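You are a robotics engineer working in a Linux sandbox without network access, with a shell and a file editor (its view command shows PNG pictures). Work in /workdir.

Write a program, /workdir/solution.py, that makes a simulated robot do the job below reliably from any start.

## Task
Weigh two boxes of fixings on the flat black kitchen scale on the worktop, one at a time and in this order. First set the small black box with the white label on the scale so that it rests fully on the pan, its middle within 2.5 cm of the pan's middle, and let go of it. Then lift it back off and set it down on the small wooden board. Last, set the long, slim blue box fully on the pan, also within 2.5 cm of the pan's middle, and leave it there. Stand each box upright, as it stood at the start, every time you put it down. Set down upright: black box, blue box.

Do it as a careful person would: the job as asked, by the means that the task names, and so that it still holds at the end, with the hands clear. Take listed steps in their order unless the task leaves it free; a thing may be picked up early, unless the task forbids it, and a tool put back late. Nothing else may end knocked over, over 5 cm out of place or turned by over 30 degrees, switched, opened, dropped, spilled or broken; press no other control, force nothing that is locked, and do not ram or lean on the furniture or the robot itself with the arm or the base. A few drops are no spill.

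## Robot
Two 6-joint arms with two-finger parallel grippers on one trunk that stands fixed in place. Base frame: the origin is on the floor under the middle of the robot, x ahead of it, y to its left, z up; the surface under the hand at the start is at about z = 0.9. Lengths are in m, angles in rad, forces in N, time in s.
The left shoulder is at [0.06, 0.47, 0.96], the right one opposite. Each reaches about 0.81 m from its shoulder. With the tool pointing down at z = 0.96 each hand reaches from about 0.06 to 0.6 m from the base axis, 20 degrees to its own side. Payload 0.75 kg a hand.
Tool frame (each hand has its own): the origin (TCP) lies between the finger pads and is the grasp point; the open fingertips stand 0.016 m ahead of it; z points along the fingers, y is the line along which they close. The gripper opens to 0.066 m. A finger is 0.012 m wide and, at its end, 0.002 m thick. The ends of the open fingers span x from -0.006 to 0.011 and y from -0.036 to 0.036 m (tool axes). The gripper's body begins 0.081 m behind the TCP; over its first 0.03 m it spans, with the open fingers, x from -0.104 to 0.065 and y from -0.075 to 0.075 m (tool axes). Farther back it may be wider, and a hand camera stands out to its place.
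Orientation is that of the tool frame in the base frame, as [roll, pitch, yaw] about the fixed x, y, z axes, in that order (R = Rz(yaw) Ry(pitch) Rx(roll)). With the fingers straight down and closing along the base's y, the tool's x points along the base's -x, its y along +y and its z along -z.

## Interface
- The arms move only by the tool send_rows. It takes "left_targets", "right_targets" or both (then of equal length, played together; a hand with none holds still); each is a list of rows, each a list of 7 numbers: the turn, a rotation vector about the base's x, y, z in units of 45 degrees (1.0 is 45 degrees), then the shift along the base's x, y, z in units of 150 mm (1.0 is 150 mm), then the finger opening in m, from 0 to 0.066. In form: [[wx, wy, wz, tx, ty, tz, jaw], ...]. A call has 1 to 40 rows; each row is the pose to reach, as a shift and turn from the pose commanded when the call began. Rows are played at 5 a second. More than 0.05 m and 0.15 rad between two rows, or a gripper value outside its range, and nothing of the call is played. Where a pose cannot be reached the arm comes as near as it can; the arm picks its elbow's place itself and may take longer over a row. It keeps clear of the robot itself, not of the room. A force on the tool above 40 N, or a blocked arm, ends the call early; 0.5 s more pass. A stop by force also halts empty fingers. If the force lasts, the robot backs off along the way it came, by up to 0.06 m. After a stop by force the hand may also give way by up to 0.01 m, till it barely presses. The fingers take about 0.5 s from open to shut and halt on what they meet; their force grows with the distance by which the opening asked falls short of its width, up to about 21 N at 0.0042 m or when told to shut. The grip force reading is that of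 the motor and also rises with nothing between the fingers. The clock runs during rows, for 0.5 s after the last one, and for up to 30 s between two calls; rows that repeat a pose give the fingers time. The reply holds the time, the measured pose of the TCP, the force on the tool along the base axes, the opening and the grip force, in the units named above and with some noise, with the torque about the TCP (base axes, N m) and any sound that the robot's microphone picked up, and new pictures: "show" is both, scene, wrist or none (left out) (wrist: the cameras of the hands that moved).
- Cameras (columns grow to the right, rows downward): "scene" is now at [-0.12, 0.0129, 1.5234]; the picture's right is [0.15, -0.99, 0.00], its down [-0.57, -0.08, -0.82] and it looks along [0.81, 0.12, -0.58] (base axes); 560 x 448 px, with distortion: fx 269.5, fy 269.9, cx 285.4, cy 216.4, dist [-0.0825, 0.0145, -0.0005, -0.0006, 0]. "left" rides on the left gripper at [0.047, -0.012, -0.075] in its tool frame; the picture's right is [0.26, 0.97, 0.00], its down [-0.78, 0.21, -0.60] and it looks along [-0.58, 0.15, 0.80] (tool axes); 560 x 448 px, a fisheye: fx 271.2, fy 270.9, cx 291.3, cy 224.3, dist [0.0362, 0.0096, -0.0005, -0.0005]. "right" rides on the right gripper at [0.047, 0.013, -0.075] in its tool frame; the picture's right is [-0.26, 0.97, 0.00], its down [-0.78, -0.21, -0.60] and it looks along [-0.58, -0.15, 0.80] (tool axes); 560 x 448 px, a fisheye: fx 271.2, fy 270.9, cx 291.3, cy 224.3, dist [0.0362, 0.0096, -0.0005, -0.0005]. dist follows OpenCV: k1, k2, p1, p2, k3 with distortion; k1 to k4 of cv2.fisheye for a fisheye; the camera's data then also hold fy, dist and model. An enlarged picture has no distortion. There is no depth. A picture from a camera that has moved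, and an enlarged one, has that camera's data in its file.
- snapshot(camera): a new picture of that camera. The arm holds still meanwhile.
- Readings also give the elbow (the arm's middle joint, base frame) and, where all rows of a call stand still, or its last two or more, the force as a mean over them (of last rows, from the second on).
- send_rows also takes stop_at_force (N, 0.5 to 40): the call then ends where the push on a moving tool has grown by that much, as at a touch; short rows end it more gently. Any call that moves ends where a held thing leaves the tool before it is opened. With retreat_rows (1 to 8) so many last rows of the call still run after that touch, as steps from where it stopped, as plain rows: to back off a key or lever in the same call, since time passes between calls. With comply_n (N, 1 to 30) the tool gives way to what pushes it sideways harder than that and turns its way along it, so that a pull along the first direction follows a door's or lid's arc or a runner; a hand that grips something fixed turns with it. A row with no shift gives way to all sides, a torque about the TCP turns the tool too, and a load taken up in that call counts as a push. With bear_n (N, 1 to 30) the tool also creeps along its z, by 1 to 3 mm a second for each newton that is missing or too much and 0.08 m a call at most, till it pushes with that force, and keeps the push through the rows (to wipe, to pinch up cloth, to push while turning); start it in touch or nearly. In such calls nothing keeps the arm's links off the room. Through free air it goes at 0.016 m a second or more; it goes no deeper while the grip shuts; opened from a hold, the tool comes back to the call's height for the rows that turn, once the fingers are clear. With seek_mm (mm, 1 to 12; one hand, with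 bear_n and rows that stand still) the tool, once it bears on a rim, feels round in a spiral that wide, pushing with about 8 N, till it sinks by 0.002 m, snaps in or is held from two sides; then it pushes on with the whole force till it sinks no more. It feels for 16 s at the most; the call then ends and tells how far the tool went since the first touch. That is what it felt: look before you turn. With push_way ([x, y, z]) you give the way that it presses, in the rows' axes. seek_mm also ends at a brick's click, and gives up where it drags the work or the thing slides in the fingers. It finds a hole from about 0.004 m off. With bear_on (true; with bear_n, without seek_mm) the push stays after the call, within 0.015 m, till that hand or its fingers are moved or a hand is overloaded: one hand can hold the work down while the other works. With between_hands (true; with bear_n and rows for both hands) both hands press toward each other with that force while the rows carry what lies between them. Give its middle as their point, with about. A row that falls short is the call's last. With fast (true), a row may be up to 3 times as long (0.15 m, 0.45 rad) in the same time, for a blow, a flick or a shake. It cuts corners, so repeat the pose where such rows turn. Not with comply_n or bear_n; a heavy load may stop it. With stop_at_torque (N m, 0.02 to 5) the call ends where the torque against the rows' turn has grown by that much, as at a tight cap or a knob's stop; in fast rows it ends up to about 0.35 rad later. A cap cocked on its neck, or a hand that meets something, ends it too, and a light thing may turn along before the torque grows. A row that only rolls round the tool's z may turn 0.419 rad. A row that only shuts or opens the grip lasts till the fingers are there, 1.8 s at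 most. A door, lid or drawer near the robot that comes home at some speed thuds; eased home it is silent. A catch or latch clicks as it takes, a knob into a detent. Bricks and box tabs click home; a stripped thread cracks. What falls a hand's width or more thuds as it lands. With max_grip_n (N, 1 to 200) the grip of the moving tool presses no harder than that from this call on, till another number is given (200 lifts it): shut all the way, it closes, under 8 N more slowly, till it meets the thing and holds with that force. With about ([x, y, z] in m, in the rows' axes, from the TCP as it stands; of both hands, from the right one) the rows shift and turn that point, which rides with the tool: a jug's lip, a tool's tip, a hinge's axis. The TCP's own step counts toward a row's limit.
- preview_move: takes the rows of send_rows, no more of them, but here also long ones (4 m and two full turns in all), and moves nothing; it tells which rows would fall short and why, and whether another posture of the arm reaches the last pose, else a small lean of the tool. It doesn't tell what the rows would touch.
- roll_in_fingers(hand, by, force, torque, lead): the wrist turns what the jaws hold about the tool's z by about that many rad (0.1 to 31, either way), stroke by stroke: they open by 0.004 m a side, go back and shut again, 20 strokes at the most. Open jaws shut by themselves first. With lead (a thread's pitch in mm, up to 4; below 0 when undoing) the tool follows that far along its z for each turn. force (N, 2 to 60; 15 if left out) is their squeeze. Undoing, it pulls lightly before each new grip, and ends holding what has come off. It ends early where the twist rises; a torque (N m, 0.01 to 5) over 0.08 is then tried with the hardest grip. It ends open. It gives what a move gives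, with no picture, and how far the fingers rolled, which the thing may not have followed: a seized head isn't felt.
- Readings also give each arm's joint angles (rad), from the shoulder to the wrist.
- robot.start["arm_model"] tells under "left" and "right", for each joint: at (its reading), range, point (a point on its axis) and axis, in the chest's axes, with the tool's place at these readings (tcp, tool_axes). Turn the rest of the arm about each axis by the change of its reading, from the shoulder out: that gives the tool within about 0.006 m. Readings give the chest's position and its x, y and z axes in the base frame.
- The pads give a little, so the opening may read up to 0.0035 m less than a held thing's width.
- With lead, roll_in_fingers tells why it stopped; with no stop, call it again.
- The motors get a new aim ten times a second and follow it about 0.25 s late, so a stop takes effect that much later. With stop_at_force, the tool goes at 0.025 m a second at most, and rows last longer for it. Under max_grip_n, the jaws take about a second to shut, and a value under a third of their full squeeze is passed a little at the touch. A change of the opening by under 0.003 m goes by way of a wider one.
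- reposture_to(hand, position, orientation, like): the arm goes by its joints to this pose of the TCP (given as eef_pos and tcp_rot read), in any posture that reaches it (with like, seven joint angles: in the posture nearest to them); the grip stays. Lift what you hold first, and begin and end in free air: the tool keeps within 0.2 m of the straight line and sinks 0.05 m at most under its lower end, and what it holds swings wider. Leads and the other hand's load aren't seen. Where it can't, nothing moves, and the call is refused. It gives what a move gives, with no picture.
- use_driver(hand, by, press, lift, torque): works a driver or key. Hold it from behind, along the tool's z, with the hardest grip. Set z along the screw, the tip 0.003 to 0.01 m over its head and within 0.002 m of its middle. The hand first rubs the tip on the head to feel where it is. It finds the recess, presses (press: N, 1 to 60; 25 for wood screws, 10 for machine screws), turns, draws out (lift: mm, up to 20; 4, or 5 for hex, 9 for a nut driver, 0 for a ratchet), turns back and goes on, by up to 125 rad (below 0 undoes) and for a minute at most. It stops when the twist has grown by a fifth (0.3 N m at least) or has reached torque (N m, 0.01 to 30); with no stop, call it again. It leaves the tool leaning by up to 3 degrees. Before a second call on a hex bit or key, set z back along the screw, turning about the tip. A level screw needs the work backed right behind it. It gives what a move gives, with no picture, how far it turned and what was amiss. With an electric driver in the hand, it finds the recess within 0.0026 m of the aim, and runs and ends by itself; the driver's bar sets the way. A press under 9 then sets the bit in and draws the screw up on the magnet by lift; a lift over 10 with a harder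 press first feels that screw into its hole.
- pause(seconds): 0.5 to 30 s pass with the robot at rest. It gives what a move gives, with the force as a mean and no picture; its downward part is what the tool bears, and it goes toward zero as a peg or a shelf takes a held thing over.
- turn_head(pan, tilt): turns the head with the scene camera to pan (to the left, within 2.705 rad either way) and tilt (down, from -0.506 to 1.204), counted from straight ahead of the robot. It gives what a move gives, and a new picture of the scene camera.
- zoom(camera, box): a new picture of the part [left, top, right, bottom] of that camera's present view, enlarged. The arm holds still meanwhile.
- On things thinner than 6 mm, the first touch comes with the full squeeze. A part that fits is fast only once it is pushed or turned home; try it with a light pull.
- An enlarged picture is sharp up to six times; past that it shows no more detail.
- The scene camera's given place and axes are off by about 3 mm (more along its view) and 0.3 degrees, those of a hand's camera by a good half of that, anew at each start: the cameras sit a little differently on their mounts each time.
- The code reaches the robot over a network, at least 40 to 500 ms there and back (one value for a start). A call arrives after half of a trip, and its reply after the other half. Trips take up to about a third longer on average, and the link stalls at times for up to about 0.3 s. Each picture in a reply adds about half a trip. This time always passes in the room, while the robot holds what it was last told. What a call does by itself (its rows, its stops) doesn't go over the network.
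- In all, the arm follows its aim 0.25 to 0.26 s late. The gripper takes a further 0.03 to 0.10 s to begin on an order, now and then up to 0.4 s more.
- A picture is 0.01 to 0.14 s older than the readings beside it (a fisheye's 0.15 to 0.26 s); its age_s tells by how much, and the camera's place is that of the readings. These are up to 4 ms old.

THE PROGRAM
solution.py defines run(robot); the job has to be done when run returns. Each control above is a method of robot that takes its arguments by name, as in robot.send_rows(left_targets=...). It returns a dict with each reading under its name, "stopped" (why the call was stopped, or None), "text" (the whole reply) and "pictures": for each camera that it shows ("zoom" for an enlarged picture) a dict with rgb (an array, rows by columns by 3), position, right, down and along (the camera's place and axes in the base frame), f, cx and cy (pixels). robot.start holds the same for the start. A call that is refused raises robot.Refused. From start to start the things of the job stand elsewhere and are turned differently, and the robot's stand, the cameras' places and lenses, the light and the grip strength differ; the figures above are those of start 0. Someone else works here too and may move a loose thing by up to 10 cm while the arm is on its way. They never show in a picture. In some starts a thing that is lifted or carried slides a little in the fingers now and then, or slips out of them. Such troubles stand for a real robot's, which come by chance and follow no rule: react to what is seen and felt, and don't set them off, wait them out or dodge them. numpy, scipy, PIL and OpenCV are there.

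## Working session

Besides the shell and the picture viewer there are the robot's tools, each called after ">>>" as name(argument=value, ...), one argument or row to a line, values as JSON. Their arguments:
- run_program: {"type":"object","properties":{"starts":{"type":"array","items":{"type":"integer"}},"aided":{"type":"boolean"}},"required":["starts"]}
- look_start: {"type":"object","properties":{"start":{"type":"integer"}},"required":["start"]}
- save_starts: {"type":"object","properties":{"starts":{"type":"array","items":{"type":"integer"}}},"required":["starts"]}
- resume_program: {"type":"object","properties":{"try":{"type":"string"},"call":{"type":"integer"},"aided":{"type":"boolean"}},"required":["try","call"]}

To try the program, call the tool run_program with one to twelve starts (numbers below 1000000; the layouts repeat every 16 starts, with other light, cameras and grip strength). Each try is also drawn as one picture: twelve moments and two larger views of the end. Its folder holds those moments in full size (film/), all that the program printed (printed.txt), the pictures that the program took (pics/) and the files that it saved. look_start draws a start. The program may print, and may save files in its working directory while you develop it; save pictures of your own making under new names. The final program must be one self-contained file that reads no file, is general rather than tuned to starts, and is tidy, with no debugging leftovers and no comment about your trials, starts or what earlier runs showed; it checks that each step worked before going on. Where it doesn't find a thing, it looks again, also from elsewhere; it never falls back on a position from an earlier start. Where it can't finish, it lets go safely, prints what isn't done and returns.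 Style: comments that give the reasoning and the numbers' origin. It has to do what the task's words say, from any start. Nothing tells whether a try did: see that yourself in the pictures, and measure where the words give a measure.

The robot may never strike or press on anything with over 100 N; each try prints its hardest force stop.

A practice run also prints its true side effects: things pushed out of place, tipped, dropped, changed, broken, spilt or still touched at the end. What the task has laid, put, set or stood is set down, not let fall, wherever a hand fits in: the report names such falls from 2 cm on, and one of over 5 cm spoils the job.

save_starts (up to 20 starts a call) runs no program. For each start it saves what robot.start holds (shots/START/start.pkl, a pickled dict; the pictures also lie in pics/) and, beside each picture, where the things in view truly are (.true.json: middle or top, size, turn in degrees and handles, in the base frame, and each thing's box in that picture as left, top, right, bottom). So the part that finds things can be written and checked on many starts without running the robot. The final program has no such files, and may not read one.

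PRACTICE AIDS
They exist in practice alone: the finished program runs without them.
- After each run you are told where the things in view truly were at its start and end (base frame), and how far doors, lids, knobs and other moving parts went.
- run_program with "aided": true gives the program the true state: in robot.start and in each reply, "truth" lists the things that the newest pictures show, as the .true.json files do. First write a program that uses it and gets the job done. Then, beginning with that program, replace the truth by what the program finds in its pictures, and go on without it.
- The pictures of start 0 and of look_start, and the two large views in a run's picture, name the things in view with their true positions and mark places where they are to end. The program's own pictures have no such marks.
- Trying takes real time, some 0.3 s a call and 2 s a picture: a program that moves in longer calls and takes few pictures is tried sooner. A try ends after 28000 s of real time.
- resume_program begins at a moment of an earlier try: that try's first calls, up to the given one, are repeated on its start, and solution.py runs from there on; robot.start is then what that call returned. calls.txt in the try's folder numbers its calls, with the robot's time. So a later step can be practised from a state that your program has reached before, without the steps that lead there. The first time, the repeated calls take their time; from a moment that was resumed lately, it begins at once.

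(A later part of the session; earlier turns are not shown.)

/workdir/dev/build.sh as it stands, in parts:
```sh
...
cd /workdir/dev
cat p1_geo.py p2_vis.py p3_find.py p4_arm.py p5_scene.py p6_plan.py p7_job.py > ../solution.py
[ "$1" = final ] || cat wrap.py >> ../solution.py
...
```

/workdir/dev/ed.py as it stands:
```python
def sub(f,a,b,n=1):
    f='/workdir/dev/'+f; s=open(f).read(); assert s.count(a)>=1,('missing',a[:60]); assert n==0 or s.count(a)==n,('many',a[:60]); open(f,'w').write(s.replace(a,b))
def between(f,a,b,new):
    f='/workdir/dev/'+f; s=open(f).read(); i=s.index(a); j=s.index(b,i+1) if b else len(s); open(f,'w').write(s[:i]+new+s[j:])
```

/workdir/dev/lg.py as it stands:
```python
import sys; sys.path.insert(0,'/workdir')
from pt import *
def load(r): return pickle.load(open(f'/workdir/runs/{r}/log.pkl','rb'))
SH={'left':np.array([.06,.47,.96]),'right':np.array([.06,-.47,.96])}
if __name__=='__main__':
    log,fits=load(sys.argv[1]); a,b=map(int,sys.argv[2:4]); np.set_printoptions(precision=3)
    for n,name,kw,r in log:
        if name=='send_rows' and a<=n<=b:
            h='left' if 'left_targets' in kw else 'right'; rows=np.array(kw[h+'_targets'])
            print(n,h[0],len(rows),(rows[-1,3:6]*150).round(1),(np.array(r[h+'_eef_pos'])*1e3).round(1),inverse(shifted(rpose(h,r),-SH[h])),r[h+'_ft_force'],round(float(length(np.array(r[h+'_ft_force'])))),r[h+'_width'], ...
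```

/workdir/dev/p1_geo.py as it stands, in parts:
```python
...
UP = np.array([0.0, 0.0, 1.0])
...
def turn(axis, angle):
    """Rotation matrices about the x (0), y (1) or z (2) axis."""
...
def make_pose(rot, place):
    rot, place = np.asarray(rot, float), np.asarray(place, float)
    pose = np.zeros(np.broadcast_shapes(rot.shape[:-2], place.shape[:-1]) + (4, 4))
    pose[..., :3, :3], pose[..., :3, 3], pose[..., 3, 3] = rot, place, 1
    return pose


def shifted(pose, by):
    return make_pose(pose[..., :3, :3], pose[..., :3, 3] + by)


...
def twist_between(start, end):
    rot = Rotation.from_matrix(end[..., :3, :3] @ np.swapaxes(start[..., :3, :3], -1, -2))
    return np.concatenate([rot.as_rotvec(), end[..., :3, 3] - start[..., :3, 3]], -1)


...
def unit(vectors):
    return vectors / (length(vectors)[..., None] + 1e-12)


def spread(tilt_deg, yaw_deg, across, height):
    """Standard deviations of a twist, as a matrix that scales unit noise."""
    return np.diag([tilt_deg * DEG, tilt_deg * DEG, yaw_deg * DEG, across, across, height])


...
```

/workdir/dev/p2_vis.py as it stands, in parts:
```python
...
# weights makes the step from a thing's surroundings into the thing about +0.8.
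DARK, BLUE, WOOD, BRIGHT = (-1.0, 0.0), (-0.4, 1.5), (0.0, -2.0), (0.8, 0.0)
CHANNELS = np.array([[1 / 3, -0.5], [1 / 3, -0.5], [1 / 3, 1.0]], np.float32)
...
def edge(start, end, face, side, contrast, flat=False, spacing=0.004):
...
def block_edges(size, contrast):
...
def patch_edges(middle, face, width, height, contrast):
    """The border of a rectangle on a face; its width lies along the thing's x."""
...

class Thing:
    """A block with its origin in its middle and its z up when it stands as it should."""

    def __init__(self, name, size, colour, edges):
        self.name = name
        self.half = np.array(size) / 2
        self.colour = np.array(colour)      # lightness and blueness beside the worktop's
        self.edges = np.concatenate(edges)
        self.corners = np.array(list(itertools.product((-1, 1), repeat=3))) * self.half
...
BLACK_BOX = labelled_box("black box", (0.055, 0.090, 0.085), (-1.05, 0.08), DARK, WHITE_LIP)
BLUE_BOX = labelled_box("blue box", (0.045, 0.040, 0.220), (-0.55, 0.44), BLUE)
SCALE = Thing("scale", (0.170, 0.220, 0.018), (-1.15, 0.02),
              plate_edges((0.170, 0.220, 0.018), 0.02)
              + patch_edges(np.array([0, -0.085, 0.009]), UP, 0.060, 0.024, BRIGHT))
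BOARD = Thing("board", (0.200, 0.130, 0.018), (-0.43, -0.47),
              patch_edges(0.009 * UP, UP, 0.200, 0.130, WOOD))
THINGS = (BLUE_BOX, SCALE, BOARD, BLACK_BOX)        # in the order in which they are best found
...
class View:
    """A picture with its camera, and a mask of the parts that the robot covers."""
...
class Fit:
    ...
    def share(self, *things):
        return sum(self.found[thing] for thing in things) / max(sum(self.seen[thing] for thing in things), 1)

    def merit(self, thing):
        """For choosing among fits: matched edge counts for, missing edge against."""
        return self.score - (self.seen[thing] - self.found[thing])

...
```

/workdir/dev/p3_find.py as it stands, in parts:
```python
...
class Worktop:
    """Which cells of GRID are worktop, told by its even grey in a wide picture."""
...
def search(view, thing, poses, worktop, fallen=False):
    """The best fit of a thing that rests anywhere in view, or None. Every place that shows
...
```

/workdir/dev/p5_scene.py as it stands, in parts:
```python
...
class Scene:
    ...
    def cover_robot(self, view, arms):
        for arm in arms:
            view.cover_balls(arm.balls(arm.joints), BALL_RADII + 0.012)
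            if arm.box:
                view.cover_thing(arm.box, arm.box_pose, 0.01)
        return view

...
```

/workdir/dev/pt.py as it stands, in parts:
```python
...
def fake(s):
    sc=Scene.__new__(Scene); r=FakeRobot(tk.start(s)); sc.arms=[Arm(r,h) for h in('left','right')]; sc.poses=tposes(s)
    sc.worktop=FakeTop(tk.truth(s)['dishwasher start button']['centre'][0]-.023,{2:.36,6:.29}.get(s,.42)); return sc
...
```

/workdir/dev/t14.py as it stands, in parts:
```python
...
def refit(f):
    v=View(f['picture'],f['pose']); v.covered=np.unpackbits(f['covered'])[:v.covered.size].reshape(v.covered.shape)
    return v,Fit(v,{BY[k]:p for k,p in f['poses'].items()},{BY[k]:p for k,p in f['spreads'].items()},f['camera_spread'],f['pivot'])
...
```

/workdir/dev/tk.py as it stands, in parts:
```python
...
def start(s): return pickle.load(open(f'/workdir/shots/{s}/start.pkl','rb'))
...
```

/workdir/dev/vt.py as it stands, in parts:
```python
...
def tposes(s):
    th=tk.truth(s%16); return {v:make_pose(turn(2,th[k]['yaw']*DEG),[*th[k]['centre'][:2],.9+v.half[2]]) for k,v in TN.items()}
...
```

View /workdir/pics/s.png

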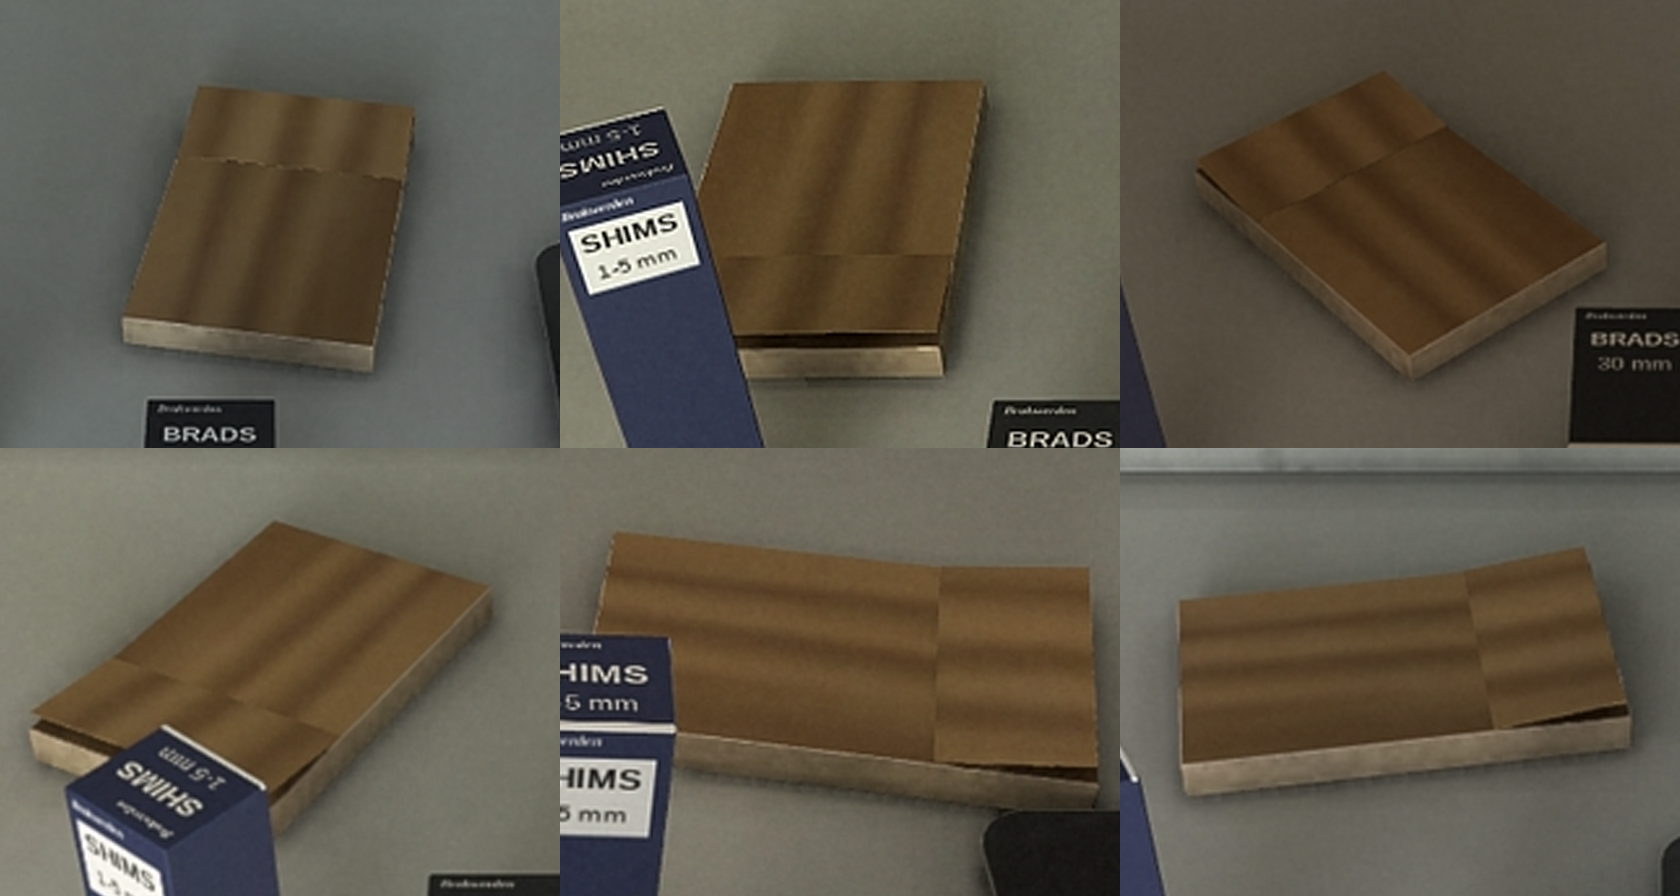

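```bash
cd /workdir/dev; python3 - <<'E'
from ed import *
sub('p2_vis.py','class Thing:','''def board_edges(size):
    """The board's foot, and the rim of its veneer, which lifts by 7 mm over its last 6 cm."""
    x, y, z = np.array(size) / 2
    side = np.array([[-x, -y, z], [x - 0.06, -y, z], [x, -y, z + 0.007]])
    rim = [*side, *side[::-1] * [1, -1, 1]]
    return ([edge(a, b, UP, unit(np.cross(b - a, UP)), WOOD, True) for a, b in zip(rim, rim[1:] + rim[:1])]
            + [line for line in block_edges(size, PALE_WOOD) if (line["face"][0] + line["side"][0]) @ UP < 0])


class Thing:''')
sub('p2_vis.py','''BOARD = Thing("board", (0.200, 0.130, 0.018), (-0.43, -0.47),
              patch_edges(0.009 * UP, UP, 0.200, 0.130, WOOD))''','''BOARD = Thing("board", (0.200, 0.130, 0.018), (-0.43, -0.47), board_edges((0.200, 0.130, 0.018)))''')
sub('p2_vis.py','DARK, BLUE, WOOD, BRIGHT = (-1.0, 0.0), (-0.4, 1.5), (0.0, -2.0), (0.8, 0.0)','DARK, BRIGHT, BLUE, WOOD, PALE_WOOD = (-1.0, 0.0), (0.8, 0.0), (-0.4, 1.5), (0.0, -2.0), (0.0, -3.0)')
E
cat > t16.py <<'E'
from t14 import *
np.set_printoptions(precision=1)
for s in range(8):
    f=[f for f in load(f'008_start{s}')[1] if f['who']=='compare'][0]; T=tposes(s)
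    shift=np.mean([f['poses'][t.name][:3,3]-T[t][:3,3] for t in (BLACK_BOX,BLUE_BOX,SCALE)],0)
    out=[]
    for k in (0,np.pi):
        g=dict(f,spreads={'board':spread(0,2,.003,0)},poses=dict(f['poses'],board=shifted(T[BOARD],shift)@make_pose(turn(2,k),[0,0,0]))); v,fit=refit(g)
        e=(fit.poses[BOARD][:3,3]-T[BOARD][:3,3]-shift)@T[BOARD][:3,:3]; out.append(f"{e[:2]*1e3} {fit.share(BOARD):.2f} {fit.merit(BOARD):.0f}")
    print(s,' | '.join(out))
for s in range(16):
    v=View(tk.start(s)['pictures']['scene']); T=tposes(s); sc=fake(s); sc.cover_robot(v,sc.arms)
    fit=search(v,BOARD,{t:T[t] for t in (BLUE_BOX,SCALE)},Worktop(v))
    print(s, fit and (twist_between(T[BOARD],fit.poses[BOARD])*U, round(fit.share(BOARD),2), round(fit.seen[BOARD])))
E
python3 t16.py; ls ../runs/008_start0/pics | head -20
```

```text
0 [1.2 0.2] 1.00 464 | [0.9 0.3] 0.65 108
1 [ 0.6 -1.3] 0.80 235 | [-0.6 -1.7] 0.72 147
2 [ 2.4 -0.7] 0.97 448 | [-1.5 -0.6] 0.72 156
3 [ 0.1 -1.8] 0.89 325 | [ 8.8 -1.8] 0.78 207
4 [-2.1  1.9] 0.88 369 | [-0.3  2. ] 0.85 339
5 [-0.   1.6] 0.92 423 | [0.8 1.2] 0.83 324
6 [1.2 1.6] 0.94 347 | [0.2 1.7] 0.78 198
7 [1.8 0.1] 0.97 372 | [-0.3 -0. ] 0.59 41
0 (array([0. , 0. , 0.2, 3.7, 1.9, 0. ]), np.float64(1.0), 115)
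1 (array([  -0. ,   -0. , -179.8,    5.4,    4.8,    0. ]), np.float64(0.99), 128)
2 (array([  -0.,   -0., -122.,   37., -461.,    0.]), np.float64(0.0), 62)
3 (array([   0.,    0.,   58., -104.,  239.,    0.]), np.float64(0.0), 70)
4 (array([ 0. ,  0. , -0.1,  6.6,  1.1,  0. ]), np.float64(0.95), 207)
5 (array([   0.,    0.,   -0., -184., -318.,    0.]), np.float64(0.0), 39)
6 (array([   0.,    0.,   28.,  -81., -377.,    0.]), np.float64(0.0), 1)
7 (array([ 0. ,  0. , -0.7,  3.9,  6.2,  0. ]), np.float64(0.99), 152)
8 (array([   0.,    0.,   89., -118.,  161.,    0.]), np.float64(0.0), 9)
9 (array([  -0. ,   -0. , -179.6,   -2.7,    4.4,    0. ]), np.float64(0.99), 149)
10 (array([   0.,    0.,  -12.,   80., -547.,    0.]), np.float64(0.0), 86)
11 (array([   0.,    0.,  117.,  -68., -415.,    0.]), np.float64(0.0), 1)
12 (array([  -0.,   -0., -103.,  -49., -496.,    0.]), np.float64(0.0), 65)
13 (array([  -0.,   -0., -106.,  -47., -527.,    0.]), np.float64(0.0), 64)
14 (array([   0.,    0.,   24.,  -36., -457.,    0.]), np.float64(0.0), 1)
15 (array([   0. ,    0. ,  -23.3,  -46.3, -177.4,    0. ]), np.float64(0.75), 12)
000_left.json
000_left.png
000_right.json
000_right.png
000_scene.json
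000_scene.png
007_scene.json
007_scene.png
008_scene.json
008_scene.png
009_zoom.json
009_zoom.png
011_zoom.json
011_zoom.png
012_left.json
012_left.png
013_right.json
013_right.png
016_zoom.json
016_zoom.png
```

```bash
cd /workdir/dev; cat ../runs/008_start2/printed.txt | cut -c1-200 | tail -30; tail -5 ../runs/008_start2/trace.txt | cut -c1-200; tail -3 ../runs/008_start2/calls.txt | cut -c1-300
```

```text
    carry_out(scene, move, plate if move.box is box else None)
    ~~~~~~~~~^^^^^^^^^^^^^^^^^^^^^^^^^^^^^^^^^^^^^^^^^^^^^^^^^
  File "solution.py", line 1240, in carry_out
    pick(scene, arm, box, grip)
    ~~~~^^^^^^^^^^^^^^^^^^^^^^^
  File "solution.py", line 1356, in g
    r = f(*a, **k)
  File "solution.py", line 1167, in pick
    travel(scene, arm, joints)
    ~~~~~~^^^^^^^^^^^^^^^^^^^^
  File "solution.py", line 1140, in travel
    arm.follow(way, CARRY_PACE if arm.box else FREE_PACE)
    ~~~~~~~~~~^^^^^^^^^^^^^^^^^^^^^^^^^^^^^^^^^^^^^^^^^^^
  File "solution.py", line 695, in follow
    stopped = self.play(np.stack([np.interp(marks, way, joint) for joint in path.T], -1))
  File "solution.py", line 681, in play
    stopped = self.send(np.c_[rows, np.full(len(rows), self.jaw)])
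  File "solution.py", line 667, in send
    reply = self.robot.send_rows(**{self.name + "_targets": np.asarray(rows).tolist()})
  File "solution.py", line 1323, in call
    reply = getattr(s.r, name)(**kw); DBG['n'] += 1; DBG['t'] = reply.get('time', DBG['t'])
           ~~~~~~~~~~~~^^
Refused: row 3 steps farther than a row can; nothing moved
[46 84s] is_placed True black box scale [ 4.3 21.7]
[77 141s] is_placed False black box board [ 180.8 -132.6]
[109 200s] is_placed True black box board [ 2.2 21.8]
[111 205s]    fit compare blue 0.92/540 strain 0.0  [ 0.  0.  0.  0. -0.  0.]
[111 205s]    fit compare scal 0.93/623 strain 0.0  [ 0.  0.  0. -0.  0.  0.]
[111 205s]    fit compare boar 0.85/318 strain 0.0  [ 0.  0. -0. -0.  0.  0.]
[111 205s]    fit compare blac 0.81/452 strain 0.0  [-0. -0. -0.  0. -0.  0.]
[112 212s] END cpu 20
110 205.3 s send_rows
111 205.4 s zoom
112 212.2 s send_rows
```

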